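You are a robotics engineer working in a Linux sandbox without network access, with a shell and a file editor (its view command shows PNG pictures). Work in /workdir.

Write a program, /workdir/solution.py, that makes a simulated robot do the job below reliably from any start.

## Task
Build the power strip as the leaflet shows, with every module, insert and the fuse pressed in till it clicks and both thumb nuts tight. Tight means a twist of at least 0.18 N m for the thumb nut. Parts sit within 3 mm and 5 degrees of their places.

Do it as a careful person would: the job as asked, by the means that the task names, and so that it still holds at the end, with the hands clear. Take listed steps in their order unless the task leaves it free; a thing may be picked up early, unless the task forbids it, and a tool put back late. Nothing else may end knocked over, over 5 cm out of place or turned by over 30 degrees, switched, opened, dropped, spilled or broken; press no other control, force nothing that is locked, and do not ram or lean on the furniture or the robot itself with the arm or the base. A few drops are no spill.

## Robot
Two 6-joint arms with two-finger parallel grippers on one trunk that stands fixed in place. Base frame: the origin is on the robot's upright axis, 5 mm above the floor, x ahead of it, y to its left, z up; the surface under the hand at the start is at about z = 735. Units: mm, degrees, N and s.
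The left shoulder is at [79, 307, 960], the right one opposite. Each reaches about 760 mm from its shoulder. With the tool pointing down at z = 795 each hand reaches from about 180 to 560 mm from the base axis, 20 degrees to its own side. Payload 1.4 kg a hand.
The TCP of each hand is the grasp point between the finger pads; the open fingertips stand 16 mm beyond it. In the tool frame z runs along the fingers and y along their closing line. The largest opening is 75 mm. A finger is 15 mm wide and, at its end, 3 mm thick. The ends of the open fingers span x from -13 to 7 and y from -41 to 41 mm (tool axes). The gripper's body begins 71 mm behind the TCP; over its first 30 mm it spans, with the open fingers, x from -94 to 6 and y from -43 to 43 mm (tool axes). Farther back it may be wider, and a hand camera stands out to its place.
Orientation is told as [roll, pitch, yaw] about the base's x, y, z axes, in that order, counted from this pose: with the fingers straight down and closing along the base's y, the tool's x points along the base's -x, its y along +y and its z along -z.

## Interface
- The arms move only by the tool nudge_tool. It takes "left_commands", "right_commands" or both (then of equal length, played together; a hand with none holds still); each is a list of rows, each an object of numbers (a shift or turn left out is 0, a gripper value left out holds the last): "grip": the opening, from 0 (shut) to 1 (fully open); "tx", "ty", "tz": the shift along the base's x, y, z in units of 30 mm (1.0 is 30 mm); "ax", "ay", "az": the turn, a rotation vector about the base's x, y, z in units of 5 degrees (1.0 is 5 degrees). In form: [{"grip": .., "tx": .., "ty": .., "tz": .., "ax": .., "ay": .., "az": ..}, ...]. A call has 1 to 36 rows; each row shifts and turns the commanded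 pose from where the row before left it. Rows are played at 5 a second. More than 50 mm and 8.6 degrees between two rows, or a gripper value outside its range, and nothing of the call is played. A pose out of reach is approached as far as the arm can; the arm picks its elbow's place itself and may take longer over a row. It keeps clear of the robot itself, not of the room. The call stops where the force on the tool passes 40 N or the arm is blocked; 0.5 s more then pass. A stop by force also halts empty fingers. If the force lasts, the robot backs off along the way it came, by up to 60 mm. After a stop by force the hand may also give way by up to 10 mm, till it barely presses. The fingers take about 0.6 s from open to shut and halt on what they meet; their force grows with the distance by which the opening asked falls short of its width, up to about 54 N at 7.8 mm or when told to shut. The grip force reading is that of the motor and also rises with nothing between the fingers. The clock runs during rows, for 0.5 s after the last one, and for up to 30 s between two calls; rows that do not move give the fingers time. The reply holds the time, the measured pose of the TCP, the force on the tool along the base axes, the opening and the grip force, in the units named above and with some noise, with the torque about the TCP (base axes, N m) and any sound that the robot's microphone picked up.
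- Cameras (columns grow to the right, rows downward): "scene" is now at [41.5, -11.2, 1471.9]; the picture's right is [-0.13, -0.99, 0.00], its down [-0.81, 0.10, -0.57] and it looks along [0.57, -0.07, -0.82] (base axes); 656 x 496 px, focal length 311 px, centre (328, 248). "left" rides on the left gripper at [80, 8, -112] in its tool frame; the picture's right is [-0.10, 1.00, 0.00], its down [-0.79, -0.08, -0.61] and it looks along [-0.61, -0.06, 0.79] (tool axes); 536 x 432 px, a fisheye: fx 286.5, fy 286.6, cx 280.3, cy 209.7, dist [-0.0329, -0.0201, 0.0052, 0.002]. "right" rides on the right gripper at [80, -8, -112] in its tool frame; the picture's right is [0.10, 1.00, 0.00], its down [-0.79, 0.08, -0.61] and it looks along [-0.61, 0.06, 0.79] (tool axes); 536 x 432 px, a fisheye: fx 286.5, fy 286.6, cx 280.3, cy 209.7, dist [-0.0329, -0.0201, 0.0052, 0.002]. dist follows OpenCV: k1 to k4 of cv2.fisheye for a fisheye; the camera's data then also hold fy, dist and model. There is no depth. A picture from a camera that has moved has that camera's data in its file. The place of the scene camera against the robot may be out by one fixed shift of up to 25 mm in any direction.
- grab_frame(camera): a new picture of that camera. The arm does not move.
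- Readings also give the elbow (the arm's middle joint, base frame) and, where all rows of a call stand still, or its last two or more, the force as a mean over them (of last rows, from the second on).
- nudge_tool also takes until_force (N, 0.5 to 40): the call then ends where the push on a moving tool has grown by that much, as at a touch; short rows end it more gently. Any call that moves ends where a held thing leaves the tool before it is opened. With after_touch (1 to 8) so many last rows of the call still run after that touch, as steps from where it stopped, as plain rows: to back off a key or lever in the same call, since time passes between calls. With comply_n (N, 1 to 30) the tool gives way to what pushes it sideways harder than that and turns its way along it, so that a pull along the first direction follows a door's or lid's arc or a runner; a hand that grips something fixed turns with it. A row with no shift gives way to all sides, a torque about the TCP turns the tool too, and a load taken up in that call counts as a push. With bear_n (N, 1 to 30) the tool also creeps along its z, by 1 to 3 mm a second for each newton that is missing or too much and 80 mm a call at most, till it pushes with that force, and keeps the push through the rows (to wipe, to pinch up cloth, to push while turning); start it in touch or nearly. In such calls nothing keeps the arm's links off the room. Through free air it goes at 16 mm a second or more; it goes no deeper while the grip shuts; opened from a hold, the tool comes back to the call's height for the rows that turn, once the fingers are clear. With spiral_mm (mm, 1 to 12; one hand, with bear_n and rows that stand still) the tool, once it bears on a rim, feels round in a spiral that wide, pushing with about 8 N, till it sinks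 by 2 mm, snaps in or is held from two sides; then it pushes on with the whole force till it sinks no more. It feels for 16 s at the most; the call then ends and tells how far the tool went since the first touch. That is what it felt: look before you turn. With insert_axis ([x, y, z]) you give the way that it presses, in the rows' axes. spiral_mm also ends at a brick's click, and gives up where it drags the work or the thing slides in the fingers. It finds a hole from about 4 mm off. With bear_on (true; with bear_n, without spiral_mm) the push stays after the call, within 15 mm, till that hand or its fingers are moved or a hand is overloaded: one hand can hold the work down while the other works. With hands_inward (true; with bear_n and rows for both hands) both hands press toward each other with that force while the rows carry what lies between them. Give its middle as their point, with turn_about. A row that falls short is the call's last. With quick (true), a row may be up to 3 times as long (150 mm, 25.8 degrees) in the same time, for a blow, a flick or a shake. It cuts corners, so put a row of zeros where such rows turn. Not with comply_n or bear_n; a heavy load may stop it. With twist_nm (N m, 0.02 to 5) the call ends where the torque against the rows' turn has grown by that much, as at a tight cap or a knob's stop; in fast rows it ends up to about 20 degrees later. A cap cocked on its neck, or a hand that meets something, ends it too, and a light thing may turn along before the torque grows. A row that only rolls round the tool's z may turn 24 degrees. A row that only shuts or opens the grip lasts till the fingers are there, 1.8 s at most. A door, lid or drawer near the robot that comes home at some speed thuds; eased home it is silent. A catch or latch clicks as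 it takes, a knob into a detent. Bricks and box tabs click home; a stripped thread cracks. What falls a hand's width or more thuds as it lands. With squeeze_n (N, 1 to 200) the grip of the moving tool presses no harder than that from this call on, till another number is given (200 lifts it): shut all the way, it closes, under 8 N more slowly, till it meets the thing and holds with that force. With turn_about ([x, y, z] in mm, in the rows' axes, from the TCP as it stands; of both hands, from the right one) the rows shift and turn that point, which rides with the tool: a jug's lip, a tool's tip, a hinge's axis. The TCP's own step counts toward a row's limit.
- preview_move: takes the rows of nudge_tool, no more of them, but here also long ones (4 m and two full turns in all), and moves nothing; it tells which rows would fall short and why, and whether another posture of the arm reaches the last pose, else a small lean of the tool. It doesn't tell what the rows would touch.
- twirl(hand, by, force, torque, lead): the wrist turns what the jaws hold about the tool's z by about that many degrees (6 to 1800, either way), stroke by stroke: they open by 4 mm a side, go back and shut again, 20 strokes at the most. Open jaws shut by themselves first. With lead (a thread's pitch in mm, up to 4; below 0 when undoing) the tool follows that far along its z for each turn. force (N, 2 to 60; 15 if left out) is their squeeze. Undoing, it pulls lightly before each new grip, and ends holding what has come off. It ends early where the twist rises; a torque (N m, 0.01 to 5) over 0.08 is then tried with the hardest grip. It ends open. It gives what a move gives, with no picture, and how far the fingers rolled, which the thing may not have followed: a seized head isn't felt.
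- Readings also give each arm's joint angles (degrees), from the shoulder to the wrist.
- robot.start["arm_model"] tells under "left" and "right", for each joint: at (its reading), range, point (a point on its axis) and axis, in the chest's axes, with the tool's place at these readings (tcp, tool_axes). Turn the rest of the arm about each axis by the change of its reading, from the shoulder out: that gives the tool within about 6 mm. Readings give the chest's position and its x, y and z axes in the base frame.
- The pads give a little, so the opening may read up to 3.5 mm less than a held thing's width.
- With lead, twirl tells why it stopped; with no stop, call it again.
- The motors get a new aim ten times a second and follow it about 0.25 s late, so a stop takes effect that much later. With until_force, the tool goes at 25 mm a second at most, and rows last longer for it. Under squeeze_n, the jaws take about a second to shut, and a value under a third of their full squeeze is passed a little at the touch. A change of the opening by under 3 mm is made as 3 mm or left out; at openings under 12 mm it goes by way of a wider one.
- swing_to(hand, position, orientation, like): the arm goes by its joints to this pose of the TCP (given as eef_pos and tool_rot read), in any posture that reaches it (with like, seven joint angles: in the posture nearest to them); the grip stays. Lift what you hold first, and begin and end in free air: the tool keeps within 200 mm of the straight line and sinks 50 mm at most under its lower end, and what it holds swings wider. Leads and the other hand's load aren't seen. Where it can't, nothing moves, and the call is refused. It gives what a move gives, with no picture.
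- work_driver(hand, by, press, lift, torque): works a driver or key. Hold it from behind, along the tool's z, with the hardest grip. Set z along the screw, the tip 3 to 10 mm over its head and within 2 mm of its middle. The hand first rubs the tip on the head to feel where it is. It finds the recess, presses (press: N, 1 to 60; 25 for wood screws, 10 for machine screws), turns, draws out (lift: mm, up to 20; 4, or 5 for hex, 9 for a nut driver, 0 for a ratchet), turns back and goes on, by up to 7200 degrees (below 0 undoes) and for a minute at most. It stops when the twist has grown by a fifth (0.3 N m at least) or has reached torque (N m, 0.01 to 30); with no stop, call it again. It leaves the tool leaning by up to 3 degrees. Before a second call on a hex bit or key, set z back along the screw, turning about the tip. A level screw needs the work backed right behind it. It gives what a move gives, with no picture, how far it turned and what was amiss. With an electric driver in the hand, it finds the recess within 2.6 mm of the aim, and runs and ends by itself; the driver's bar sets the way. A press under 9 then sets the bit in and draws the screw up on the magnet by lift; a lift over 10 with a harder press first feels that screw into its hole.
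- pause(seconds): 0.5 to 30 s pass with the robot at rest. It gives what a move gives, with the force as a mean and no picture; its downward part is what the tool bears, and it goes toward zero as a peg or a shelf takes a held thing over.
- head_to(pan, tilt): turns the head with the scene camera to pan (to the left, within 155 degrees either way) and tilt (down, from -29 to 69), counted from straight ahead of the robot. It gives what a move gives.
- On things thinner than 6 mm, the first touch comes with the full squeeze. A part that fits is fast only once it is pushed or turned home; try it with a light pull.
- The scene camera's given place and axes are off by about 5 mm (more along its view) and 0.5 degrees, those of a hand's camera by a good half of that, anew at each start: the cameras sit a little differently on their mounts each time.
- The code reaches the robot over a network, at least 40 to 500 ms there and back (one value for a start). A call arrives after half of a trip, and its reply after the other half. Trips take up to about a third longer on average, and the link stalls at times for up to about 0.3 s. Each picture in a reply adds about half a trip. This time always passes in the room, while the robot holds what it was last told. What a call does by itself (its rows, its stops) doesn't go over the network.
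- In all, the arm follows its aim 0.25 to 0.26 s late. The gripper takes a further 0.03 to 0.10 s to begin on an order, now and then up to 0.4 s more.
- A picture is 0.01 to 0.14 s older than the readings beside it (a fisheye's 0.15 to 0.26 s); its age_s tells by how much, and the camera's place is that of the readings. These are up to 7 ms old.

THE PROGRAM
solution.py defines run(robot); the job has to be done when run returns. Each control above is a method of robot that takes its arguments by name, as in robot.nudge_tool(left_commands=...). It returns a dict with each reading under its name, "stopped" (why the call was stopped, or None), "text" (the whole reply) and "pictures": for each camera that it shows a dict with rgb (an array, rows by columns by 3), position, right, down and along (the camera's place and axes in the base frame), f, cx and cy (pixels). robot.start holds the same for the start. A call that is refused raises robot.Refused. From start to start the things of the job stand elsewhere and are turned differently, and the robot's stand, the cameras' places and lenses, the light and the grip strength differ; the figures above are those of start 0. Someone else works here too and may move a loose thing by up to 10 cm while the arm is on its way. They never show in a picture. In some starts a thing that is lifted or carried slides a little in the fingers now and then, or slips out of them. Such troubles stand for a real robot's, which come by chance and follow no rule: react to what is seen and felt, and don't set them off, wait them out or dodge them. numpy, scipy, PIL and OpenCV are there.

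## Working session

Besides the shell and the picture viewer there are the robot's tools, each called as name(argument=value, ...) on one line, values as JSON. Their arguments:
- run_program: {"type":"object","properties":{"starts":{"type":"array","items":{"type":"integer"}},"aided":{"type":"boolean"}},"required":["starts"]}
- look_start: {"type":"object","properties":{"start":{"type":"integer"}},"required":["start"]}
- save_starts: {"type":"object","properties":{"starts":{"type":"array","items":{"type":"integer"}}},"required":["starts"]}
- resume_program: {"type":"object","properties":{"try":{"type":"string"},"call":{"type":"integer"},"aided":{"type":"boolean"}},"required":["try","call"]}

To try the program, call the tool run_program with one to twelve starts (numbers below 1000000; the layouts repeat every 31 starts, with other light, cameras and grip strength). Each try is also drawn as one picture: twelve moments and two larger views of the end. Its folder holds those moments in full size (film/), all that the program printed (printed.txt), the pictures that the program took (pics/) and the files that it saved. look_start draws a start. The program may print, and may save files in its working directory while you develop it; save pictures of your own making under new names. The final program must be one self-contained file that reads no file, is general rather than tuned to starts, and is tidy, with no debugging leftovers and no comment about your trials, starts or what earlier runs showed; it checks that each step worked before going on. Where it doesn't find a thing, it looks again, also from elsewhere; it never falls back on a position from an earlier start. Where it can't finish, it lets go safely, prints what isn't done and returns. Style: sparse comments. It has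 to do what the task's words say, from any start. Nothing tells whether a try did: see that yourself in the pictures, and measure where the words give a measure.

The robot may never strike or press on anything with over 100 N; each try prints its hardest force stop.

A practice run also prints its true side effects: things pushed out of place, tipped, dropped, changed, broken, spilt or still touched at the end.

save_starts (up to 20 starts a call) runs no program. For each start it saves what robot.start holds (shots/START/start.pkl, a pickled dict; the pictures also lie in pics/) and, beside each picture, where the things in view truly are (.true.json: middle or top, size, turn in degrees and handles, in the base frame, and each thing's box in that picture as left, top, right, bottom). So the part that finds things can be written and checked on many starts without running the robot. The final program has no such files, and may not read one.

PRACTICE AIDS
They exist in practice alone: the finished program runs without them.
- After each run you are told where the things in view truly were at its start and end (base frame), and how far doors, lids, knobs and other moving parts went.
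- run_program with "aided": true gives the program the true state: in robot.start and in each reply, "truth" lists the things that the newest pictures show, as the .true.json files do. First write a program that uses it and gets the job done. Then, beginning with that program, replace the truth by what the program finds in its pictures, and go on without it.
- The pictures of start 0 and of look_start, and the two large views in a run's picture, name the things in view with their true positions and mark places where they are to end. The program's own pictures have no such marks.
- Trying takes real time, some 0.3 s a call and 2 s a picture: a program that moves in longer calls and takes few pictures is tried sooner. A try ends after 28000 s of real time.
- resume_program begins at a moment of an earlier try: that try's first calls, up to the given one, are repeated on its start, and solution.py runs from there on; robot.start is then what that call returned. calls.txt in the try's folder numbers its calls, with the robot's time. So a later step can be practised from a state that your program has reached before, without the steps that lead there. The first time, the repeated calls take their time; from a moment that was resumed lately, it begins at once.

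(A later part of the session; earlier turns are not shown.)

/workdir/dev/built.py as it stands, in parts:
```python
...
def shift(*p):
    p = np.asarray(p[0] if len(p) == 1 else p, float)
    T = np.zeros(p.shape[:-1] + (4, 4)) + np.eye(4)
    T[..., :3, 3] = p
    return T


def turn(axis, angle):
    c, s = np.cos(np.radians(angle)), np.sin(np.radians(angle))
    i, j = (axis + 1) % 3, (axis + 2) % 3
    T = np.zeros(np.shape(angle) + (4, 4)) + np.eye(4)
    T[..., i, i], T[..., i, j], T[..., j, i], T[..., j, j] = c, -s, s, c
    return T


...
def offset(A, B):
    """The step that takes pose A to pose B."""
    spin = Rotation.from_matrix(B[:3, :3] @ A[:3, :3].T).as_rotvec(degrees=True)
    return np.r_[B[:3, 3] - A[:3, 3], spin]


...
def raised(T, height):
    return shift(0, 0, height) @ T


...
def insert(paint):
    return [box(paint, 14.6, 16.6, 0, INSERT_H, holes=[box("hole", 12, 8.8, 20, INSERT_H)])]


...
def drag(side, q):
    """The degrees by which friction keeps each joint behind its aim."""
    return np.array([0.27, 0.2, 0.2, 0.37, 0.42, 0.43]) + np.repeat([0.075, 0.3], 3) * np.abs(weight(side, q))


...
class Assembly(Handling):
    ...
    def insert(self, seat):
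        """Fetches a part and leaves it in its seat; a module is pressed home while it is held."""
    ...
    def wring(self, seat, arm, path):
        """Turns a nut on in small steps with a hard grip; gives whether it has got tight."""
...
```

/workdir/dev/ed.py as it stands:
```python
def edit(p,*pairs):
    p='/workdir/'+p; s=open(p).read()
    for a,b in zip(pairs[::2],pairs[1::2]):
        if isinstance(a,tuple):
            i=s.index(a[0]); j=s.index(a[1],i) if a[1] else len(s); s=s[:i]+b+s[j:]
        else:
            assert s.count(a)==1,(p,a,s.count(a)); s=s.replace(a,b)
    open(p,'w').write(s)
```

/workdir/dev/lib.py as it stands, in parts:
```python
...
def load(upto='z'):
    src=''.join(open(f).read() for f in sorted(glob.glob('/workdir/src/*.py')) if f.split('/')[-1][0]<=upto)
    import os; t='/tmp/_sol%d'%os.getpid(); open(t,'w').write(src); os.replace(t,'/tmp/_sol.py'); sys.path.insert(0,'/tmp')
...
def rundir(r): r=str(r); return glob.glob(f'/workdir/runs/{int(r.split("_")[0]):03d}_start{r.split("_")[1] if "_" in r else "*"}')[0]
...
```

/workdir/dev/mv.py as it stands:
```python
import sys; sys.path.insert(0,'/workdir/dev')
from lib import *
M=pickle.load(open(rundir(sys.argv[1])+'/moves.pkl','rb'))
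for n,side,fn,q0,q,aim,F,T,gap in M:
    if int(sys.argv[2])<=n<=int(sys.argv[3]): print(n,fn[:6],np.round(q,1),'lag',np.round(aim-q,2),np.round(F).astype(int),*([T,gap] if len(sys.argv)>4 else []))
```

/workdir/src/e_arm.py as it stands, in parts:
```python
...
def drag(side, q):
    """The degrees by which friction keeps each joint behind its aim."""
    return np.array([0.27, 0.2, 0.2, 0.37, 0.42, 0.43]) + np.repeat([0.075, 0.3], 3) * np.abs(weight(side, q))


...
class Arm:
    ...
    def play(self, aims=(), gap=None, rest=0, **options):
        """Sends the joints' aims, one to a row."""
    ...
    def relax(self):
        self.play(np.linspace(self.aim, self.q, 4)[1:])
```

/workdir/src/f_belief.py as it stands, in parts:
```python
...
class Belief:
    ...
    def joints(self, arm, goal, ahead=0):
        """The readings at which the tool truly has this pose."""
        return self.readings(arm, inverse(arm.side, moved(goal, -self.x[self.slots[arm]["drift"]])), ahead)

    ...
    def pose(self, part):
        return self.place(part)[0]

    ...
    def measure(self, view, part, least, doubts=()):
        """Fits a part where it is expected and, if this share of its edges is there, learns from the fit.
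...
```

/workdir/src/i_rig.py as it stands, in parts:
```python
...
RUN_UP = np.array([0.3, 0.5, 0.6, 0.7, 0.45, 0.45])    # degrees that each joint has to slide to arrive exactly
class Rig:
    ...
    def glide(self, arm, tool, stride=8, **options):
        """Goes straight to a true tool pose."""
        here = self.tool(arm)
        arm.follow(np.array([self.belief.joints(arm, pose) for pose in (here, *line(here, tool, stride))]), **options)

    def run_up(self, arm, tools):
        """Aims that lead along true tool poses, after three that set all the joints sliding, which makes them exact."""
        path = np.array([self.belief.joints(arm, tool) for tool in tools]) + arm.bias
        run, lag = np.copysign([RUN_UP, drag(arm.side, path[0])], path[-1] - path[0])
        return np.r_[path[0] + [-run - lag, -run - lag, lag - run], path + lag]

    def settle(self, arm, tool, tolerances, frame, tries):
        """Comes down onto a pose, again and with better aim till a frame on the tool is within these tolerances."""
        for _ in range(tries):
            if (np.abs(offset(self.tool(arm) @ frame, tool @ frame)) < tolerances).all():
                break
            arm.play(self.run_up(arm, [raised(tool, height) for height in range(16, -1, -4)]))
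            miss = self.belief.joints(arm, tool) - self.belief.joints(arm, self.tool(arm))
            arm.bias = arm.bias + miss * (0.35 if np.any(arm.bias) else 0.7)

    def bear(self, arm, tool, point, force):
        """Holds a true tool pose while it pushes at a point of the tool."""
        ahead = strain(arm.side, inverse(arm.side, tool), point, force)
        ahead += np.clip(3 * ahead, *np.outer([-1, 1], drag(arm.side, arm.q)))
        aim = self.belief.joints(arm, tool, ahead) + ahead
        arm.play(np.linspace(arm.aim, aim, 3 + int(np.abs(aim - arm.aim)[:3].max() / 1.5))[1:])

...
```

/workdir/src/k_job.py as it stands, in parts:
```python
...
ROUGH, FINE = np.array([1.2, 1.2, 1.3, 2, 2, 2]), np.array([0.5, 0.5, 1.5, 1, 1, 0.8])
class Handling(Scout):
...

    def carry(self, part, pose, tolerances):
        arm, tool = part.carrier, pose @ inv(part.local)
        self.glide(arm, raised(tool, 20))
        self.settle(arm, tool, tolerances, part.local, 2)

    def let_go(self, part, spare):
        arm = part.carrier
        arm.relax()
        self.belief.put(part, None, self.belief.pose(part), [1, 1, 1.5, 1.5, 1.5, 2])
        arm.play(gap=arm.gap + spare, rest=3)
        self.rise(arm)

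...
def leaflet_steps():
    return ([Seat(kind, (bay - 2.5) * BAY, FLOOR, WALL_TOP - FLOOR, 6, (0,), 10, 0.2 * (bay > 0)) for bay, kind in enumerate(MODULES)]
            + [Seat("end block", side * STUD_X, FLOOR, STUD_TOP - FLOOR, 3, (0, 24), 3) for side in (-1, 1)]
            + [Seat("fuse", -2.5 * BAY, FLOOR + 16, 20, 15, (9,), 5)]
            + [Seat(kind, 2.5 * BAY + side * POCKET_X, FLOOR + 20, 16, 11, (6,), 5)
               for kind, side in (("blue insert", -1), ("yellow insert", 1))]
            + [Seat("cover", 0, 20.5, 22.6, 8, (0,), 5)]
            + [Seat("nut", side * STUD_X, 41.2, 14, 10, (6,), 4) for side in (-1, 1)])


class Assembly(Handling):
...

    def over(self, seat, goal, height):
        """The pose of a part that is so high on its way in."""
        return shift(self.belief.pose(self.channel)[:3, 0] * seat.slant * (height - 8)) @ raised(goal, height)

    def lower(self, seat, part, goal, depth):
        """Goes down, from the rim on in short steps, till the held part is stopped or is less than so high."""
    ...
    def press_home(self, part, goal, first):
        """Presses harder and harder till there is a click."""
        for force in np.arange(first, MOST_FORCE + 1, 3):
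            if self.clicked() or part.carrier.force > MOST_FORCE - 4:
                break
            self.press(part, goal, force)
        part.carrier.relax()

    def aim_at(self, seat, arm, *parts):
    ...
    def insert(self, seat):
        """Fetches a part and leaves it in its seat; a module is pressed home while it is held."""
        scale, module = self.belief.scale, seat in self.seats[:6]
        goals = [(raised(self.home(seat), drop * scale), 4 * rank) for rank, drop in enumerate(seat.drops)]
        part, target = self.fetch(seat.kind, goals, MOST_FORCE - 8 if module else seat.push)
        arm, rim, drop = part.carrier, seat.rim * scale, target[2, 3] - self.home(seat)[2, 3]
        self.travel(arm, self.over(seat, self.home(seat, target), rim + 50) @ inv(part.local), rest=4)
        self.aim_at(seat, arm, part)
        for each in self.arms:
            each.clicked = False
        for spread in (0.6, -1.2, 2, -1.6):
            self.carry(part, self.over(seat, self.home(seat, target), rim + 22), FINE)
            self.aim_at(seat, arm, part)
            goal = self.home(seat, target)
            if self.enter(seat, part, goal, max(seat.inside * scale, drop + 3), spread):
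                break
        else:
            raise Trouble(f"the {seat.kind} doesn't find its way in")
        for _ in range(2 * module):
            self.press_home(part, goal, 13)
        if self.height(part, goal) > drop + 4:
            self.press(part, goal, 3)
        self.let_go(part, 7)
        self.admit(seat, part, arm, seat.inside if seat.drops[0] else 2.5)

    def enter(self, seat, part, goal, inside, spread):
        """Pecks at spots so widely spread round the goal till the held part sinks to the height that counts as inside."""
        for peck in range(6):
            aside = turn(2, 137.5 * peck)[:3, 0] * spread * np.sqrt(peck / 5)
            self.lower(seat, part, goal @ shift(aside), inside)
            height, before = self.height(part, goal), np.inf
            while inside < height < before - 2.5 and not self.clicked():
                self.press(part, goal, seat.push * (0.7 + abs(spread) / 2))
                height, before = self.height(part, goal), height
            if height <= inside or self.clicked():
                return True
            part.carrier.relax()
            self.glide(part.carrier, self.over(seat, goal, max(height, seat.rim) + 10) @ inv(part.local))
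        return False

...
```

run_program(starts=[31,32,34,35,37,38], aided=true)

```text
start 31: the program ran to its end; ended at 1309 s after 718 calls; force stops 0; side effects: strip charger is still touched; picture: runs/039_start31/film.png
truly, at the start (base frame, mm): module channel middle [518.0, -60.0, 763.0], turned 81.0 degrees; end block middle [716.0, 187.0, 750.0], turned 8.0 degrees; end block middle [457.0, -378.0, 750.0], turned -5.0 degrees; strip cover middle [396.0, -25.0, 745.0], turned 76.0 degrees; fuse module middle [568.0, -392.0, 753.0], turned -158.0 degrees; mains module middle [409.0, 356.0, 753.0], turned -162.0 degrees; mains module middle [437.0, -286.0, 753.0], turned -107.0 degrees; mains module middle [342.0, -509.0, 753.0], turned -78.0 degrees; charger module middle [537.0, 338.0, 753.0], turned -111.0 degrees; data module middle [428.0, 269.0, 753.0], turned 148.0 degrees; data insert middle [297.0, -103.0, 742.0], turned 119.0 degrees; data insert middle [540.0, 207.0, 742.0], turned -114.0 degrees; fuse carrier middle [461.0, -512.0, 743.0], turned -94.0 degrees; thumb nut middle [328.0, 1.0, 742.0], turned -17.0 degrees; thumb nut middle [347.0, -337.0, 742.0], turned -175.0 degrees; fuse block middle [336.0, -415.0, 745.0], turned -99.0 degrees
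truly, at the end (base frame, mm): module channel middle [517.0, -60.0, 763.0], turned 81.0 degrees; end block middle [457.0, -378.0, 750.0], turned -5.0 degrees; strip cover middle [396.0, -25.0, 745.0], turned 76.0 degrees; fuse module middle [498.0, -181.0, 759.0], turned -99.0 degrees; mains module middle [521.0, -36.0, 759.0], turned -99.0 degrees; mains module middle [514.0, -84.0, 759.0], turned -99.0 degrees; mains module middle [506.0, -132.0, 759.0], turned 81.0 degrees; charger module middle [529.0, 15.0, 771.0], turned 80.0 degrees; data module middle [428.0, 269.0, 753.0], turned 148.0 degrees; data insert middle [297.0, -103.0, 742.0], turned 119.0 degrees; data insert middle [540.0, 207.0, 742.0], turned -114.0 degrees; fuse carrier middle [461.0, -512.0, 743.0], turned -94.0 degrees; thumb nut middle [328.0, 1.0, 742.0], turned -17.0 degrees; thumb nut middle [347.0, -337.0, 742.0], turned -175.0 degrees; power strip leaflet middle [683.0, -134.0, 867.0], turned -103.0 degrees; fuse block middle [336.0, -415.0, 745.0], turned -99.0 degrees
charger: the charger isn't where it should be
charger: the charger doesn't find its way in
charger: the charger doesn't find its way in
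charger: the charger doesn't find its way in

start 32: the program ran to its end; ended at 2900 s after 1276 calls; force stops 0; side effects: none; picture: runs/039_start32/film.png
truly, at the start (base frame, mm): module channel middle [499.0, 116.0, 759.0], turned -73.0 degrees; end block middle [413.0, 418.0, 747.0], turned 168.0 degrees; end block middle [400.0, -49.0, 747.0], turned 64.0 degrees; strip cover middle [360.0, 174.0, 742.0], turned 97.0 degrees; fuse module middle [317.0, -140.0, 750.0], turned 131.0 degrees; mains module middle [238.0, 399.0, 750.0], turned 144.0 degrees; mains module middle [495.0, -344.0, 750.0], turned -99.0 degrees; mains module middle [573.0, -253.0, 750.0], turned 111.0 degrees; charger module middle [365.0, 505.0, 750.0], turned 61.0 degrees; data module middle [239.0, 487.0, 750.0], turned 100.0 degrees; data insert middle [598.0, 550.0, 740.0], turned 88.0 degrees; data insert middle [442.0, 482.0, 740.0], turned 77.0 degrees; fuse carrier middle [455.0, -258.0, 740.0], turned 175.0 degrees; thumb nut middle [215.0, 209.0, 740.0], turned 43.0 degrees; thumb nut middle [312.0, -40.0, 740.0], turned 13.0 degrees; fuse block middle [385.0, -239.0, 742.0], turned -82.0 degrees
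truly, at the end (base frame, mm): module channel middle [499.0, 116.0, 759.0], turned -73.0 degrees; end block middle [413.0, 418.0, 747.0], turned 168.0 degrees; end block middle [400.0, -49.0, 747.0], turned 64.0 degrees; strip cover middle [360.0, 174.0, 742.0], turned 97.0 degrees; fuse module middle [465.0, 226.0, 756.0], turned 107.0 degrees; mains module middle [478.0, 182.0, 756.0], turned 107.0 degrees; mains module middle [492.0, 138.0, 755.0], turned -73.0 degrees; mains module middle [505.0, 94.0, 756.0], turned 107.0 degrees; charger module middle [318.0, 527.0, 750.0], turned 63.0 degrees; data module middle [239.0, 487.0, 750.0], turned 100.0 degrees; data insert middle [598.0, 550.0, 740.0], turned 88.0 degrees; data insert middle [442.0, 482.0, 740.0], turned 77.0 degrees; fuse carrier middle [455.0, -258.0, 740.0], turned 175.0 degrees; thumb nut middle [215.0, 209.0, 740.0], turned 43.0 degrees; thumb nut middle [312.0, -40.0, 740.0], turned 13.0 degrees; visiting cards middle [416.0, -437.0, 761.0], turned 14.0 degrees
truly, parts that move: welcome box right lid wing turns from 90 (shut) to 0 (open) degrees: 0 at the start, 0 to 0 on the way, 0 at the end; welcome box left lid wing turns from 90 (shut) to 0 (open) degrees: 0 at the start, 0 to 0 on the way, 0 at the end
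white module: the white module doesn't find its way in
white module: the white module doesn't find its way in
white module: the white module doesn't find its way in
white module: the white module doesn't find its way in
charger: the charger isn't to be found
charger: the charger isn't to be found
charger: the charger isn't to be found
charger: the charger isn't to be found

start 34: the program ran to its end; ended at 1596 s after 649 calls; force stops 0; side effects: none; picture: runs/039_start34/film.png
truly, at the start (base frame, mm): 
truly, at the end (base frame, mm): 
truly, parts that move: welcome box left back ear turns from 90 (shut) to 0 (open) degrees: 0 at the start, 0 to 0 on the way, 0 at the end; welcome box left lid wing turns from 90 (shut) to 0 (open) degrees: 0 at the start, 0 to 0 on the way, 0 at the end; welcome box lid flap turns from 90 (shut) to 0 (open) degrees: 0 at the start, 0 to 0 on the way, 0 at the end
fuse module: the fuse module lies otherwise than planned
white module: the white module doesn't find its way in
charger: the left arm stopped short: stopped in row 4 (left hand): the held thing left the tool; the commanded pose is now the measured one
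charger: the left arm stopped short: stopped in row 24 (left hand): the held thing left the tool; the commanded pose is now the measured one
charger: the charger lies otherwise than planned
charger: the charger isn't where it should be

start 35: the program ran to its end; ended at 4380 s after 1945 calls; force stops 0; side effects: strip red is still touched; strip cover is still touched; picture: runs/039_start35/film.png
truly, at the start (base frame, mm): module channel middle [575.0, 131.0, 766.0], turned -73.0 degrees; end block middle [564.0, 399.0, 754.0], turned 83.0 degrees; end block middle [402.0, -112.0, 754.0], turned 53.0 degrees; strip cover middle [451.0, 100.0, 750.0], turned -82.0 degrees; fuse module middle [794.0, -253.0, 757.0], turned 140.0 degrees; mains module middle [437.0, 325.0, 757.0], turned 178.0 degrees; mains module middle [608.0, -273.0, 757.0], turned 174.0 degrees; mains module middle [646.0, -171.0, 757.0], turned -107.0 degrees; charger module middle [462.0, 432.0, 757.0], turned 149.0 degrees; data module middle [370.0, 143.0, 757.0], turned -115.0 degrees; data insert middle [364.0, 345.0, 747.0], turned 179.0 degrees; data insert middle [626.0, 457.0, 747.0], turned 18.0 degrees; fuse carrier middle [472.0, -191.0, 748.0], turned -10.0 degrees; thumb nut middle [467.0, -131.0, 747.0], turned 167.0 degrees; thumb nut middle [358.0, 274.0, 747.0], turned 35.0 degrees; visiting cards middle [546.0, -502.0, 750.0], turned 16.0 degrees
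truly, at the end (base frame, mm): module channel middle [568.0, 131.0, 766.0], turned -74.0 degrees; end block middle [525.0, 276.0, 760.0], turned -73.0 degrees; end block middle [611.0, -14.0, 760.0], turned 106.0 degrees; strip cover middle [562.0, 143.0, 792.0], turned -74.0 degrees; fuse module middle [536.0, 238.0, 762.0], turned 106.0 degrees; mains module middle [549.0, 195.0, 762.0], turned 106.0 degrees; mains module middle [562.0, 153.0, 762.0], turned 106.0 degrees; mains module middle [574.0, 110.0, 763.0], turned 106.0 degrees; charger module middle [587.0, 67.0, 763.0], turned 106.0 degrees; data module middle [600.0, 24.0, 762.0], turned -73.0 degrees; data insert middle [597.0, 33.0, 778.0], turned 107.0 degrees; data insert middle [602.0, 14.0, 778.0], turned 107.0 degrees; fuse carrier middle [536.0, 238.0, 776.0], turned -107.0 degrees; thumb nut middle [467.0, -131.0, 747.0], turned 167.0 degrees; thumb nut middle [358.0, 274.0, 747.0], turned 35.0 degrees; power strip leaflet middle [773.0, 182.0, 873.0], turned -83.0 degrees
white module: the white module doesn't find its way in
white module: the white module doesn't sit in its place
red module: the red module doesn't find its way in
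white module: the white module lies otherwise than planned
charger: the charger doesn't find its way in
charger: the charger doesn't find its way in
fuse: the fuse doesn't sit in its place
cover: the cover doesn't find its way in
cover: the cover doesn't find its way in
cover: the cover doesn't find its way in
cover: the cover doesn't find its way in

start 37: the program ran to its end; ended at 1399 s after 417 calls; force stops 0; side effects: none; picture: runs/039_start37/film.png
truly, at the start (base frame, mm): module channel middle [455.0, 3.0, 760.0], turned -95.0 degrees; end block middle [461.0, 231.0, 749.0], turned -178.0 degrees; end block middle [471.0, -257.0, 749.0], turned 101.0 degrees; strip cover middle [313.0, -63.0, 744.0], turned -90.0 degrees; fuse module middle [238.0, -37.0, 751.0], turned 172.0 degrees; mains module middle [372.0, 334.0, 751.0], turned -58.0 degrees; mains module middle [458.0, -348.0, 751.0], turned -47.0 degrees; mains module middle [379.0, -459.0, 751.0], turned -20.0 degrees; charger module middle [293.0, 295.0, 751.0], turned -176.0 degrees; data module middle [701.0, 297.0, 751.0], turned -152.0 degrees; data insert middle [446.0, 350.0, 741.0], turned 161.0 degrees; data insert middle [393.0, 219.0, 741.0], turned 11.0 degrees; fuse carrier middle [633.0, -366.0, 742.0], turned -109.0 degrees; thumb nut middle [256.0, -128.0, 741.0], turned -97.0 degrees; thumb nut middle [335.0, 223.0, 741.0], turned 22.0 degrees; fuse block middle [337.0, -346.0, 744.0], turned -89.0 degrees
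truly, at the end (base frame, mm): module channel middle [455.0, 3.0, 760.0], turned -95.0 degrees; end block middle [461.0, 231.0, 749.0], turned -178.0 degrees; end block middle [471.0, -257.0, 749.0], turned 101.0 degrees; strip cover middle [313.0, -63.0, 744.0], turned -90.0 degrees; fuse module middle [238.0, -37.0, 751.0], turned 172.0 degrees; mains module middle [372.0, 334.0, 751.0], turned -58.0 degrees; mains module middle [458.0, -348.0, 751.0], turned -47.0 degrees; mains module middle [379.0, -459.0, 751.0], turned -20.0 degrees; charger module middle [293.0, 295.0, 751.0], turned -176.0 degrees; data module middle [701.0, 297.0, 751.0], turned -152.0 degrees; data insert middle [446.0, 350.0, 741.0], turned 161.0 degrees; data insert middle [393.0, 219.0, 741.0], turned 11.0 degrees; fuse carrier middle [633.0, -366.0, 742.0], turned -109.0 degrees; thumb nut middle [256.0, -128.0, 741.0], turned -97.0 degrees; thumb nut middle [335.0, 223.0, 741.0], turned 22.0 degrees; visiting cards middle [346.0, -545.0, 761.0], turned 7.0 degrees
truly, parts that move: welcome box left lid wing turns from 90 (shut) to 0 (open) degrees: 0 at the start, 0 to 0 on the way, 0 at the end; welcome box lid flap turns from 90 (shut) to 0 (open) degrees: 0 at the start, 0 to 0 on the way, 0 at the end
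fuse module: the fuse module isn't to be found
fuse module: the fuse module isn't to be found
fuse module: the fuse module isn't to be found
fuse module: the fuse module isn't to be found

start 38: the program ran to its end; ended at 581 s after 256 calls; force stops 0; side effects: none; picture: runs/039_start38/film.png
truly, at the start (base frame, mm): module channel middle [489.0, -141.0, 770.0], turned -108.0 degrees; end block middle [590.0, 136.0, 758.0], turned -40.0 degrees; end block middle [174.0, -465.0, 758.0], turned 168.0 degrees; strip cover middle [328.0, -194.0, 754.0], turned 77.0 degrees; fuse module middle [332.0, -550.0, 761.0], turned -30.0 degrees; mains module middle [406.0, 295.0, 761.0], turned -98.0 degrees; mains module middle [389.0, -467.0, 761.0], turned -88.0 degrees; mains module middle [208.0, -358.0, 761.0], turned -82.0 degrees; charger module middle [508.0, 138.0, 761.0], turned 11.0 degrees; data module middle [550.0, 295.0, 761.0], turned -92.0 degrees; data insert middle [654.0, 218.0, 751.0], turned -96.0 degrees; data insert middle [697.0, 120.0, 751.0], turned 99.0 degrees; fuse carrier middle [366.0, -396.0, 752.0], turned -85.0 degrees; thumb nut middle [213.0, -275.0, 751.0], turned 104.0 degrees; thumb nut middle [466.0, -360.0, 751.0], turned 3.0 degrees; fuse block middle [250.0, -441.0, 753.0], turned -101.0 degrees
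truly, at the end (base frame, mm): module channel middle [489.0, -141.0, 770.0], turned -108.0 degrees; end block middle [590.0, 136.0, 758.0], turned -40.0 degrees; end block middle [174.0, -465.0, 758.0], turned 168.0 degrees; strip cover middle [328.0, -194.0, 754.0], turned 77.0 degrees; fuse module middle [523.0, -35.0, 767.0], turned 72.0 degrees; mains module middle [509.0, -78.0, 766.0], turned -108.0 degrees; mains module middle [495.0, -120.0, 766.0], turned 72.0 degrees; mains module middle [208.0, -358.0, 761.0], turned -82.0 degrees; charger module middle [496.0, 82.0, 761.0], turned 12.0 degrees; data module middle [550.0, 295.0, 761.0], turned -92.0 degrees; data insert middle [654.0, 218.0, 751.0], turned -96.0 degrees; data insert middle [697.0, 120.0, 751.0], turned 99.0 degrees; fuse carrier middle [366.0, -396.0, 752.0], turned -85.0 degrees; thumb nut middle [213.0, -275.0, 751.0], turned 104.0 degrees; thumb nut middle [466.0, -360.0, 751.0], turned 3.0 degrees; fuse block middle [250.0, -441.0, 753.0], turned -101.0 degrees
white module: the right arm stopped short: ["row 5 (row 5: the arm would meet the robot's body; short by 19.0 mm and 0.0 degrees)"]
white module: the right arm stopped short: ["row 15 (row 15: the arm would meet the robot's body; short by 9.0 mm and 0.0 degrees)"]
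white module: the right arm stopped short: stopped in row 36 (right hand): the arm was blocked (arm near the robot's body); the commanded pose is now the measured one
white module: the right arm stopped short: ["row 13 (row 13: the arm would meet the robot's body; short by 6.0 mm and 0.0 degrees)"]
white module: the right arm stopped short: ["row 15 (row 15: the arm would meet the robot's body; short by 6.0 mm and 0.0 degrees)"]
white module: the right arm stopped short: ["row 10 (row 10: the arm would meet the robot's body; short by 5.0 mm and 0.0 degrees)"]
```

```bash
cd /workdir
cat > dev/pk.py <<'E'
# pk.py RUN_S ... : pecks per part
import re,glob,sys
for r in sys.argv[1:]:
    print(r); out=''
    for l in open(glob.glob('/workdir/runs/%03d_start%s/log.txt'%(int(r.split('_')[0]),r.split('_')[1]))[0]):
        m=re.search(r'(lower|press) \(\d+\) (F\d+ )?\[(.*)\]',l)
        if m:
            x,y,z=map(float,m[3].split()); out+=' %.0f'%z if m[1]=='lower' else '>%.0f'%z if abs(z-last)>1.5 else ''; last=z
        if "'heard'" in l: out+='*'
        if ' final ' in l: out+=' T'+l.split()[0]
        if 'CHECKPOINT' in l or l.startswith('END'): print(' ',l.split()[2+('CHECK' in l)],out); out=''
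E
python3 dev/pk.py 39_31 39_32 39_34 39_35 39_38
```

```text
39_31
  survey 
  fuse  T75 11>9 13>9>5*>2
  white  T103 12>8 8 8 8 11>8 11>9 11>8 8 8 8 8 8>4*>-0
  red  T185 12>9 8 9 8 7>5*>0
  white  T229 12>4*>-2
  1433s  T253 T274 14>9 14>9 14 12>9 14 13>8 14 13>9 14 14 14>8 14 13>9 14 14 14>9 14 14 12>9 14 12>9 12>9 13>8 13>8 T426 14 13>9 14>9 12>9 14>8 13>9 14>8 13>9 13>10 14 13>10 14>8 14 14>9 14 13>9 14 14 13>9 13>9 12>9 14 13>9 13>9 T581 11 13>9 13>10 9 13>9 9 13>10 14 12>9 14 9 12>9 13>10 12>9 14 9 13>9 14 12>10 13>10 9 13>9 8 13>10
39_32
  survey 
  fuse  T122 10>5*>-0
  white  T146 9 8 9 11>9 9 8 14 9 8 8 11>8 8 8 14 8 14 9 11>9 8 8 14 8 14 8 T299 11>8 14 9 11>8 8 11>8 11>8 10>8 9 8 10>8 14 8 8 11>8 14 8 10>8 10>8 11>8 10>8 11>8 11>8 8 T451 11>8 8 10>8 8 11>8 8 10>8 11>8 8 8 10>7 7 8 8 10>8 13 8 8 8 10>7 13 8 10>7 13 T608 8 8 10>8 8 11>8 8 10>8 10>7 13 8 10>3*>-1
  red  T703 13 9 13 13 13>8 13 13 13 8 13 8 11>4*>-1
  white  T799 13 13 13 8 13 13 8 13 10>8 12 13 8 13 8 13 10>8 13 13 8 13 10>8 13 13 13 T945 13 10>5>2*
  2865s 
39_34
  survey 
  fuse  T128 T139 12>6*>2
  white  T180 11 12 9>11 13>10 13>10 13>11 12>9 12 19>21 13 14 13 15 18>10 11 15 10 14>10 17 19>16 16 17 16 17 T322 12>5*>-1
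  red  T363 9 9 13>10 13>10 9 12>10 15 8 15 14 9 15 13>10 9>11 9>11 15 9>11 8*>2
  white  T496 8>6*>2
  1341s  T520
39_35
  survey 
  fuse  T93 7>3*>-2
  white  T120 9 8 9 11>8 8 11>8 8 11>7 14 8>6 10>7 14 8 13 10>7 10>6 8>6 11>6 8 11>6 14>12 8>6 10>6 14 T274 13 13 8 13 13 12 12 12>10 12 7 12>11 12 7>5>3>5>-0>6>3>-1>7 T376 10>2*>-3
  red  T418 14 12>8 14 14 14 14 14 13 8 14 9>7 8 13>10 8 14>12 8 14>11 13>11 13 13 8 14>12 8 12>7 T568 7 10>7 10>7 10>7 10>4>2*>-1
  white  T640 13 12>8 13 13 13 13 12 12 12 13 12 10>3*>-1
  charger  T714 13 12 13 13 13 13 13 13 13 13 13 13 13>11 14>12 13 13 13 13>11 13>11 13 12 8 13 13 T852 13 13 13 13 13 13 8 8 13 13 13 8 13 13>11 12>11 13 13 14>12 13 13 13 8 14 13 T993 12>6 6*>0
  data  T1022 10 9 15 10 10 15 16 16 16 15 16 16 12*>4
  end  T1101 2
  end  T1124 22
  fuse  T1146 12 T1175 12 16>9>8>4*>2
  blue  T1240 14>3 2*
  yellow  T1289 5 3*
  5312s  T1323 15 15 15 15 14 14 15 14 15 14 15 15 15 14 15 15 15 15 15 14 14 14 14 14 T1486 15 15 15 15 15 15 15 15 15 15 15 15 15 15 18 15 15 14 15 15 15 15 15 15 T1644 16 16 16 15 16 16 16 16 16 16 16 16 16 16 19 16 16 16 16 16 16 16 16 16 T1803 16 16 15 15 16 16 17 17 17 17 17 17 17 17 20 17 17 17 17 17 17 17 17 17
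39_38
  survey 
  fuse  T98 12 10>4*>-1
  white  T123 T133 T159 12>5*>0
  red  T184 10>7 7 10>7 7 11>4*>-1
  461s  T227 T236 T245 T254
```

```bash
cd /workdir && V=1 python3 dev/lg.py 039_32 140 230 | cut -c1-1500; V=1 python3 dev/lg.py 039_32 660 830 | cut -c1-1600; V=1 python3 dev/lg.py 039_31 274 350 | cut -c1-1300
```

```text
 *snap* F16[-1.8 -1.4 -.1] @146 cha .87 729 @146 fus .92 84 [.1 -1.4 .8] 146 admit (1) [.2 -.2 1.1 .1 .1 0] [.1 -.4 -.2] 1
== 146 fuse 305s
146 take white left at [236 400 732] w 43.2 lean -12 -> -12 [479 182 737] final 5.7 @148 whi .96 135 [.8 0 .1] s2[1.1 -.5 -1] gap 42.3 [1 -.9 -.1] @155 cha .89 515 [-1.1 -.1 -.1] @155 whi .87 166 s2[-.5 .8 -.7] @159 cha .86 544 @159 whi .92 179 161L[-2.2 -.1 8.8] F10[-1.6 .4 8.4] 166L[-3.8 -.3 8.5] F10[-3.6 .1 8.6] 171L[-1.8 -.1 9] F10[-1.6 .3 8.8] 175L[-1.3 .2 11.2] F10[-2 .7 8.8] 180L[-1.8 0 8.7] F10[-1.8 .4 8.7] 185L[-1.7 0 8.5] F10[-2.1 .7 9] s2[.6 .8 .7] @192 cha .78 464 @192 whi .90 177 193L[-4.2 1.9 13.8] F13[-4 2.5 13.9] 198L[-1.8 0 8.6] F13[-1.8 .8 8.8] 203L[-3.5 .5 8.5] F13[-3.3 .4 8.7] 208L[-3.8 0 8.4] F13[-3.7 .2 8.8] 212L[-1.2 .2 10.9] F13[.5 -.7 8.4] 217L[-3.9 0 8.3] F13[-4.7 1 8.4] s2[.2 -.1 .7] @224 cha .82 499 @224 whi .90 175 226L[-1.6 -.2 8.2] F17[.3 -.8 8.3] 230L[-4.3 2 13.7]
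 661L[-1.6 .3 10] F13[-.3 0 7.1] F13[-1.7 1.1 7.2] 666L[-2.1 2.6 12.6] F13[-2.1 2.8 12.6] 671L[-2.3 .9 7.6] F13[-1.7 .8 7.3] 675L[-1.2 .5 9.9] F13[-.4 1 2.9] *snap* F13[-.5 1.2 -.9] @683 cha .94 739 @683 whi .97 155 683 admit (1) [.1 .1 -.2 0 0 0] [-.8 -.1 .7] 0
== 683 white 1367s
683 take red right at [493 -347 732] w 43.1 lean 0 -> 0 [290 70 732] stage 11 @687 red .97 192 [0 .1 .4] s3[-.9 -.2 -.6] gap 42.3 [-.6 -.7 -.3] @695 cha .85 525 [1.5 -1.6 .5] @695 red .93 179 s2[-.5 -1.3 .4] @703 cha .77 439 @703 red .95 189 [-.8 -1.1 .7]
703 take red left at [289 69.7 732] w 43.1 lean 0 -> 0 [492 138 738] final 5.4 @707 cha .83 373 @707 red .95 197 [.6 -.4 -.1] s3[.6 0 .1] gap 42.3 [.4 0 .1] @715 cha .96 617 @715 red .87 172 s2[-.3 -.2 -1.2] @719 cha .88 633 @719 red .83 165 720L[2.9 -2.4 13.2] F10[2.5 -2.8 12.9] 725L[3.3 -.3 8.7] F10[2.7 -.5 7.6] 729L[2.3 -2.6 13] F10[2.5 -2.9 13.2] 733L[2.9 -2.8 13] F10[2.7 -3 13.1] 737L[1.6 -2 12.9] F10[2.3 -.8 8] F10[2.1 -.7 8.1] 742L[2.9 -2.6 13.2] F10[2.9 -3 12.9] s2[-.5 -.3 0] @749 cha .95 655 @749 red .81 161 750L[2.3 -2.5 13.1] F13[1.6 -3 12.5] 754L[2 -2.3 13.1] F13[1.9 -2.3 13.2] 759L[2 -.1 8.2] F13[2.5 -.6 7.7] 763L[1 -2.7 13.1] F13[1.3 -3.2 12.6] 768L[2.8 0 8.3] F13[3 -.5 7.9] 772L[.7 .4 10.8] F13[-.6 .1 3.7] F13[-.2 -.9 3.4] *snap* F16[-.7 -.3 -.6] @781 cha .96 856 @781 red .96 152 [0 -1.3 .8] 781 admit (1) [-.4 .1 1.2 0 -.1 0] [.1 -.6 -1.3] 0
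== 781 red 1582s
781 take white right at [572 -256 732] w 43.1 lean -6 -> -6 [290 70 732] stage 11.4 @785 whi .87 123 [-.7 .6 .4] s2[-1.2 -.3 .1] gap 42.3 [.2 -.5 -.1] @792 cha .74 438 [.4 -.4 .5] @792 whi .89 132 s1[-2 -2.1 -1.1] @799 cha .75 461 @799 whi .87 122 [-.3 -.7 -.2]
799 take white left at [288 65.8 732] w 43.1 lean 12 -> 12 [505 94.2 737] final 5.5 @803 cha .88 361 [-.2 -.4 .3] @803 whi .86 116 [.2 -.4 -.2] s2[-.4 .2 -.1] gap 42.2 [-1.2 -.9 .1] @810 cha .97 536 @810 whi .92 145 s2[-.3 1.7 -1.4] @814 cha .91 579 [-.4 0 -.1] @814 whi .95 166 815L[3.5 -2.2 12.9] F10[3.7 -1.7 12.7] 819L[3.2 -2.3 12.6] F10[4 -1.9 13] 823L[3.6 -2.4 12.6] F10[4.2 -1.6 12.7] 828L[3.2 .1 8] F10[4.3 .3 8]
 @274 cha .96 127 @274 cha .83 31
274 take charger left at [535 340 732] w 46 lean 30 -> 30 [529 13.3 739] final 7.3 @276 cha .84 156 [-.8 1 1.7] s2[-.5 .9 -.9] gap 45.2 [.1 -1.2 0] @284 cha .90 581 [-.1 .8 1] @284 cha .92 142 [0 .9 -.1] s2[.5 .4 1.2] @288 cha .89 637 [-.8 -.4 -.3] @288 cha .91 135 289L[-.2 -2.1 14] F10[2 -1.5 9] F10[-.3 -1.5 9.2] 294L[-.6 -2.3 14.4] F10[-1.7 -.7 9] F10[2.9 -2.4 8.9] 299L[-.1 -2.7 14.2] F10[-.8 -4.2 14.3] 303L[0 -.6 12.4] F10[-1.5 -1.3 9] F10[-1.5 -1.3 8.9] 308L[.3 -2.6 14.2] F10[-2.2 -3.6 14.2] 312L[1.1 -.7 12.9] F10[-1.3 .1 8.4] F10[-.2 -1.6 9.1] s2[-1 -.2 -3.9] @320 cha .85 640 [.5 .2 .3] @320 cha .97 140 321L[-.5 -2.3 13.8] F13[-2.3 -3 14.6] 325L[.8 -.1 13.3] F13[.4 -1.4 8.9] F13[-.3 -1.2 8.7] 330L[.2 -2.3 14.2] F13[-1.6 -2.6 14.1] 334L[-.4 -2.5 13.9] F13[-1 -5 14.9] 338L[1 -.1 13.6] F13[.5 -.1 8.4] F13[1.7 -2.2 9.3] 343L[-.2 -1.9 14.3] F13[-2.3 -2.3 14.5] s2[-2.4 -.2 -3.6] @350 cha .85 634 [-.5 .5 .5] @350 cha .95 142
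```

```bash
cd /workdir && export OMP_NUM_THREADS=1 && cat > /tmp/t.py <<'E'
import sys; sys.path.insert(0,'/workdir/dev')
from lib import *
for r in ('39_31','39_32','39_34','39_35','39_38'):
    M=pickle.load(open(rundir(r)+'/moves.pkl','rb'))
    for s in (1,-1):
        R=np.array([np.r_[aim-q,drag(side,q)] for n,side,fn,q0,q,aim,F,T,gap in M if fn=='settle' and side==s])
        if len(R)<4: continue
        print(r,s,len(R),' '.join('%5.2f/%5.2f'%tuple(np.median(np.abs(R[m,j])-R[m,6+j]) if m.sum()>1 else np.nan for m in (R[:,j]>0,R[:,j]<0)) for j in range(6)))
E
python3 /tmp/t.py; python3 dev/mv.py 39_32 716 730;  python3 dev/mv.py 39_31 286 299
```

```text
39_31 1 38 -0.25/-0.08 -0.46/-1.00  0.12/-0.49 -0.29/ 0.31 -0.27/-0.24   nan/-0.02
39_31 -1 14 -0.12/-0.06 -0.14/  nan -0.15/-0.13 -0.26/ 0.02 -0.22/ 0.06 -0.14/-0.11
39_32 1 69   nan/-0.05 -0.28/  nan -0.12/-0.46 -0.31/-0.11 -0.09/-0.16   nan/-0.15
39_32 -1 8 -0.09/  nan -0.20/  nan -0.20/  nan   nan/ 0.10  0.07/  nan -0.12/  nan
39_34 1 37 -0.05/-0.08 -0.21/ 0.08  0.08/-0.10 -0.30/ 0.16  0.10/ 0.05 -0.14/-0.10
39_34 -1 13 -0.08/  nan -0.15/  nan -0.24/-0.32 -0.48/ 0.02 -0.08/  nan -0.10/ 0.08
39_35 1 148 -0.11/-0.05 -0.21/ 0.36 -0.18/-0.39 -0.14/-0.04  0.04/-0.09 -0.23/-0.17
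39_35 -1 16 -0.11/  nan -0.19/  nan -0.17/ 0.02   nan/ 0.06 -0.04/-0.41 -0.20/  nan
39_38 1 4   nan/-0.07 -0.32/  nan -0.02/  nan   nan/ 0.21  0.07/  nan   nan/-0.14
39_38 -1 10 -0.05/-0.10 -0.18/  nan -0.31/  nan   nan/-0.01 -0.13/-0.05  0.09/ 0.01
716 glide [-24.4  58.8  52.8  69.9   2.3  50.1] lag [ 0.22 -1.5   0.02 -0.27  0.19  0.37] [ 0 -1  0]
717 settle [-24.5  59.6  55.1  66.2   2.1  49.8] lag [-0.25  0.81  0.26 -0.17  0.35 -0.21] [1 0 1]
718 settle [-24.6  59.5  55.   66.2   2.1  49.8] lag [-0.19  0.81  0.21 -0.06  0.33 -0.12] [0 0 1]
720 lower [-24.2  59.9  58.9  61.7   2.1  50.5] lag [ 0.39  1.3   1.14 -1.39 -0.54  0.6 ] [ 4 -4  7]
721 bear [-24.2  59.9  59.2  61.5   2.5  50.4] lag [ 0.23  4.26  1.95 -2.01  2.13 -0.04] [-2  1 13]
722 relax [-24.2  59.9  58.7  62.1   2.3  50.4] lag [ 0.01 -0.02  0.5  -0.61  0.15  0.01] [ 4 -1  2]
723 glide [-24.4  59.6  57.5  63.9   1.9  50. ] lag [ 0.11 -1.07 -1.    0.42 -0.29 -0.32] [ 0  0 -2]
724 lower [-24.2  59.9  60.   60.    1.8  50.6] lag [ 0.47  1.34  0.04  0.27 -0.18  0.49] [1 0 2]
725 lower [-24.2  59.8  60.2  59.9   1.9  50.6] lag [ 0.57  1.82  0.98 -1.08 -0.25  0.6 ] [ 4 -3  6]
726 bear [-24.1  60.2  59.8  60.2   2.5  50.5] lag [ 0.09  4.32  1.71 -1.41  2.09 -0.17] [-3  2 11]
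727 relax [-24.1  60.   59.8  60.4   2.3  50.6] lag [ 0.05  0.22  0.01 -0.21  0.28 -0.04] [-3  1 -1]
728 glide [-24.4  59.8  57.8  63.3   2.1  50. ] lag [-0.1  -1.24 -1.31  1.03 -0.44 -0.27] [ 0  0 -2]
729 lower [-24.1  60.   58.9  61.8   2.1  50.5] lag [ 0.34  1.16  1.36 -1.61 -0.53  0.54] [ 2 -2  6]
730 bear [-24.2  59.9  59.3  61.5   2.5  50.4] lag [ 0.23  4.32  1.93 -2.06  2.13 -0.04] [ 1 -1 13]
286 settle [-26.6  68.   40.8  61.4  28.3  68. ] lag [-0.18  0.2  -0.82  0.21 -0.2  -0.33] [3 0 0]
287 settle [-26.5  67.4  38.6  62.6  28.7  67.9] lag [-0.27  0.19  0.37 -0.54 -0.41 -0.25] [ 3 -1  0]
289 lower [-27.2  67.9  43.   56.8  28.5  67.5] lag [-0.27  1.12 -0.09 -0.44 -0.34 -0.4 ] [1 0 0]
290 bear [-27.   68.7  43.1  57.1  27.7  67.6] lag [-0.05  4.71  1.92  2.91 -2.94 -0.05] [-2 -1 12]
291 bear [-27.1  68.6  43.2  56.8  27.7  67.5] lag [ 0.04  5.05  2.35  2.36 -2.96  0.06] [ 2 -2 13]
292 relax [-27.   68.3  43.   56.8  28.1  67.5] lag [-0.09  0.32  0.16  0.   -0.37 -0.02] [ 6 -3  2]
293 glide [-26.8  67.7  41.8  59.   28.1  68.3] lag [ 0.35 -1.4  -0.69  0.75  0.9  -0.01] [-3  1 -1]
294 lower [-27.2  68.2  42.3  57.2  28.5  67.4] lag [-0.27  0.75  0.73 -0.94 -0.36 -0.34] [2 0 1]
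295 bear [-27.2  68.9  42.5  57.3  27.7  67.5] lag [ 0.13  4.44  2.39  2.75 -2.93  0.04] [ 3 -1 12]
296 bear [-26.9  69.   42.6  57.2  27.8  67.5] lag [-0.14  4.74  2.92  1.92 -3.03 -0.01] [ 2 -1 13]
297 relax [-26.9  68.8  42.2  57.4  28.2  67.6] lag [-0.01  0.13  0.45 -0.21 -0.41 -0.09] [-1  1  3]
298 glide [-26.8  68.1  42.4  57.9  28.2  68.2] lag [ 0.35 -1.83 -1.3   1.88  0.83  0.11] [ 4 -2 -3]
299 lower [-27.2  68.2  42.5  57.   28.4  67.4] lag [-0.25  1.04  0.13 -0.55 -0.22 -0.28] [0 0 3]
```

```bash
cd /workdir && python3 - <<'E'
import sys; sys.path.insert(0,'dev')
from ed import edit
edit('src/e_arm.py',"np.array([0.27, 0.2, 0.2, 0.37, 0.42, 0.43]) + np.repeat([0.075, 0.3], 3)","np.array([0.21, 0.15, 0.15, 0.33, 0.38, 0.34]) + np.repeat([0.066, 0.3], 3)")
edit('src/i_rig.py',("    def run_up(","    def bear("),'''    def run_up(self, arm, tools):
        """Aims that lead along true tool poses, after three that set all the joints sliding, which makes them exact."""
        first, next_ = (self.belief.joints(arm, tool) for tool in tools[:5:4])
        run, lag = np.copysign([RUN_UP, drag(arm.side, first)], next_ - first)
        path = np.array([self.belief.joints(arm, tool, lag) for tool in tools]) + arm.bias
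        return np.r_[path[0] + [-run - lag, -run - lag, lag - run], path + lag]

    def correct(self, arm, tool):
        """Learns to aim better from how the tool has missed a pose."""
        miss = self.belief.joints(arm, tool) - self.belief.joints(arm, self.tool(arm))
        arm.bias = arm.bias + miss * (0.35 if np.any(arm.bias) else 0.7)

    def settle(self, arm, tool, tolerances, frame, tries, back=UP):
        """Comes down onto a pose, again till a frame on the tool is within these tolerances."""
        for _ in range(tries):
            if (np.abs(offset(self.tool(arm) @ frame, tool @ frame)) < tolerances).all():
                break
            arm.play(self.run_up(arm, shift(np.outer(range(16, -1, -4), back)) @ tool))
            self.correct(arm, tool)

''')
edit('src/k_job.py',("    def carry(","    def let_go("),'''    def carry(self, part, pose, tolerances, back=UP):
        arm, tool = part.carrier, pose @ inv(part.local)
        self.glide(arm, shift(20 * back) @ tool)
        self.settle(arm, tool, tolerances, part.local, 2, back)

''',
"""    def over(self, seat, goal, height):
        \"\"\"The pose of a part that is so high on its way in.\"\"\"
        return shift(self.belief.pose(self.channel)[:3, 0] * seat.slant * (height - 8)) @ raised(goal, height)
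""","""    def sideways(self, seat):
        return self.belief.pose(self.channel)[:3, 0] * seat.slant

    def over(self, seat, goal, height):
        \"\"\"The pose of a part that is so high on its way in.\"\"\"
        return shift(self.sideways(seat) * max(height - seat.rim, 0)) @ raised(goal, height)
""",
"rim + 22), FINE)","rim + 22), FINE, UP + self.sideways(seat))",
"0.2 * (bay > 0)","0.27 * (bay > 0)",
"""            aside = turn(2, 137.5 * peck)[:3, 0] * spread * np.sqrt(peck / 5)
            self.lower(seat, part, goal @ shift(aside), inside)
            height, before = self.height(part, goal), np.inf
""","""            spot = goal @ shift(turn(2, 137.5 * peck)[:3, 0] * spread * np.sqrt(peck / 5))
            self.lower(seat, part, spot, inside)
            height, before = self.height(part, goal), np.inf
            self.correct(arm, shift(offset(self.belief.pose(part), self.over(seat, spot, height))[:3]) @ self.tool(arm))
""",
"        for peck in range(6):\n","        arm = part.carrier\n        for peck in range(6):\n",
"""            part.carrier.relax()
            self.glide(part.carrier, self.over""","""            arm.relax()
            self.glide(arm, self.over""")
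E
python3 dev/lg.py 039_35 1323 1400 | cut -c1-900;  python3 dev/lg.py 039_35 1486 1520 | cut -c1-500; grep "settle" runs/039_start35/log.txt | tail -12;  python3 dev/lg.py 039_34 180 225 | cut -c1-900; python3 dev/lg.py 039_34 519 700 | cut -c1-700
```

```text
 1323 admit (1) [0 0 -.2 0 0 0] [-6.7 -.6 -.3] 0
== 1323 yellow insert 3338s
1323 take cover left at [461 101 739] w 48.5 lean 18 -> 18 [574 132 758] final 7.4 @1327 cov .79 229 [-3.5 .6 7.1] s3[-.3 .3 1.8] gap 47.8 [0 1.8 -.1] s2[-.9 -.2 -2.9] @1339 cha .90 802 [-2.5 .9 1.2] 1341L[-.3 .7 14.7] F5[-.6 -.5 14.7] 1346L[-.3 .2 14.6] F5[-1.1 -.2 14.5] 1351L[-.7 .1 14.6] F5[-.6 -.5 14.3] 1356L[.1 -.8 15.1] F5[-2.2 -.5 14.4] 1361L[-.5 .3 14.3] F5[.3 -1.2 14.6] 1366L[-.3 .7 14.2] F5[-.4 -.2 14.1] s2[-1.5 .9 -2.4] 1375L[-.7 -.5 14.8] F6[-1.2 -1.9 14.6] 1380L[-1.1 .2 14.5] F6[-2.7 -.1 14.3] 1385L[-.7 -1 14.7] F6[-.5 -.8 13.9] 1390L[-.8 .2 14.4] F6[-1.7 -.5 14.8] 1395L[-1.1 0 14.9] F6[-3.4 -.5 14.7] 1400L[-1.8 0 14.6]
 @1486 cov .77 253 [1.6 .7 -4.1]
1486 take cover left at [422 101 739] w 48.5 lean 18 -> 18 [574 132 759] final 7.3 @1488 cha .72 469 [-1.4 -1.2 -.6] @1488 cov .66 214 s1[-.4 .7 -1.3] gap 47.8 [-2.3 -1 -.1] @1494 cha .95 750 [-2.7 -1.3 -.2] s2[-1 .7 -3.5] 1500L[0 .4 14.8] F5[-2.8 1.6 14.5] 1505L[-.1 .3 14.8] F5[-.6 -.3 14.6] 1510L[-.5 .4 15.2] F5[-2.8 1.2 14.6] 1515L[-.3 -.2 15.1] F5[-2.3 .1 14.9] 1520L[-.8 .6 14.9]
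   1639 settle (1) [-1.0 0.7 -2.3 0.1 0.1 0.0]
   1649 settle (2) [0.1 0.1 -0.6 0.0 0.2 0.1]
   1656 settle (2) [-1.4 1.1 -1.8 -0.1 0.5 -0.1]
   1690 settle (2) [-0.4 -0.2 -1.6 -0.1 -0.0 0.2]
   1724 settle (2) [0.4 -0.2 -0.3 0.2 -0.2 -0.0]
   1756 settle (1) [0.2 0.2 0.4 0.0 -0.0 0.1]
   1798 settle (1) [-1.0 -0.0 -1.5 -0.2 0.3 0.2]
   1808 settle (2) [0.6 0.5 0.1 -0.2 -0.2 0.2]
   1815 settle (2) [-1.2 1.5 -2.3 0.4 0.3 0.1]
   1849 settle (2) [0.5 0.8 -0.8 -0.1 0.2 0.0]
   1882 settle (1) [-0.3 -0.2 -0.5 0.0 -0.1 -0.0]
   1914 settle (1) [0.1 0.5 0.4 -0.2 0.2 -0.0]
 @180 whi .93 72 [1.1 -2.5 .6]
180 take white left at [401 332 745] w 46.9 lean 24 -> 24 [582 171 751] final 6.9 s1[-.8 -.7 -.8] gap 46.2 [-.9 -1.8 -.2] @188 cha .86 650 [-4.5 -.7 -3.4] s2[-.7 .4 -4] 193L[-4.2 -1.8 11.1] F10[-3.5 -1.4 10] 197L[-3.9 -1 12.5] F10[-3.4 -2.4 11.1] 202L[-3.9 -2.6 9] F10[-6.1 -1.8 11.1] 206L[-3.7 -1.6 12.9] F10[-4.5 -1.5 10.5] 210L[-3.3 -1.8 12.7] F10[-4.1 -.9 10] F10[-3.9 -2 9.9] 215L[-2.5 -1.6 13.1] F10[-3 -1.2 10.8] s2[.8 1.2 4] 223L[-3.1 -1.6 11.7] F13[-3.6 -.6 9.3]
 520 admit (1) [.1 -.2 .5 .1 0 0] [-4.3 .8 1.8] 0
== 520 white 1070s
520 take charger left at [446 467 743] w 46.9 lean 48 -> 48 [601 21.7 749] final 14.2 s1[-.1 -.8 -.8] gap 46 [-1.5 -.5 -.1]
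TROUBLE 529 the left arm stopped short: stopped in row 4 (left hand): the held thing left the tool 529 recover 536 seek charger
TROUBLE 547 no hand can look at [ 892. -642.  758.]
563 take charger left at [432 429 768] w 46.9 lean 0 -> 0 [400 311 768] stage 19.7 s3[-.8 -.1 .1] gap 46.2 [.2 -.3 -.1]
TROUBLE 573 the left arm stopped short: stopped in row 24 (left hand): the held thing left the tool 573 recover 580 seek charger
TROUBLE 590 no hand can look at [ 892. -165.  758.]
TROUBLE 590 no hand can look at [ 892. -645.  758.]
TROUBLE 598 no hand can look at [ 892. -550.  758.]
TROUBLE 604 no hand can look at [ 892. -162.  758.]
638 take charger left at [399 348 766] w 49 lean 48 -> -42 [400 330 743] stage 27.2 @640 cha .44 102 BAD @640 cha .71 102 [.2 .3 1.7] @640 cha .70 100
TROUBLE 640 the charger lies otherwise than planned 640 recover
647 take charger left at [398 313 766] w 49 lean -36 -> 54 [570 440 743] stage 22.3 @649 cha .63 58 BAD @649 cha .63 58 BAD
TROUBLE 649 the charger isn't where it should be
Traceback (most recent call last):
File "/workdir/dev/built.py", line 2075, in whole if not seat.done: job.persist(job.install,seat,ATTEMPTS); checkpoint(job,seat.kind)
File "/workdir/dev/built.py", line 1750, in persist step(seat)
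File "/workdir/dev/built.py", line 1760, in install self.insert(seat)
File "/workdir/dev/built.py", line 1817, in insert part, target = self.fetch(seat.kind, goals, MOST_FORCE - 8 if else seat.push)
File "/workdir/dev/built.py", line 1637, in fetch self.take(part, move)
File "/workdir/dev/built.py", line 2015, in g out=f(self,*a,**k)
File "/workdir/dev/built.py", line 1592, in take self.confirm(self.picture(arm), part)
File "/workdir/dev/built.py", line 1557, in confirm raise Trouble(f"the {part.kind} isn't where it should be") built.Trouble: the charger isn't where it should be  END 649 1341s undone [charger data end block end block fuse blue insert yellow insert cover nut nut]
```

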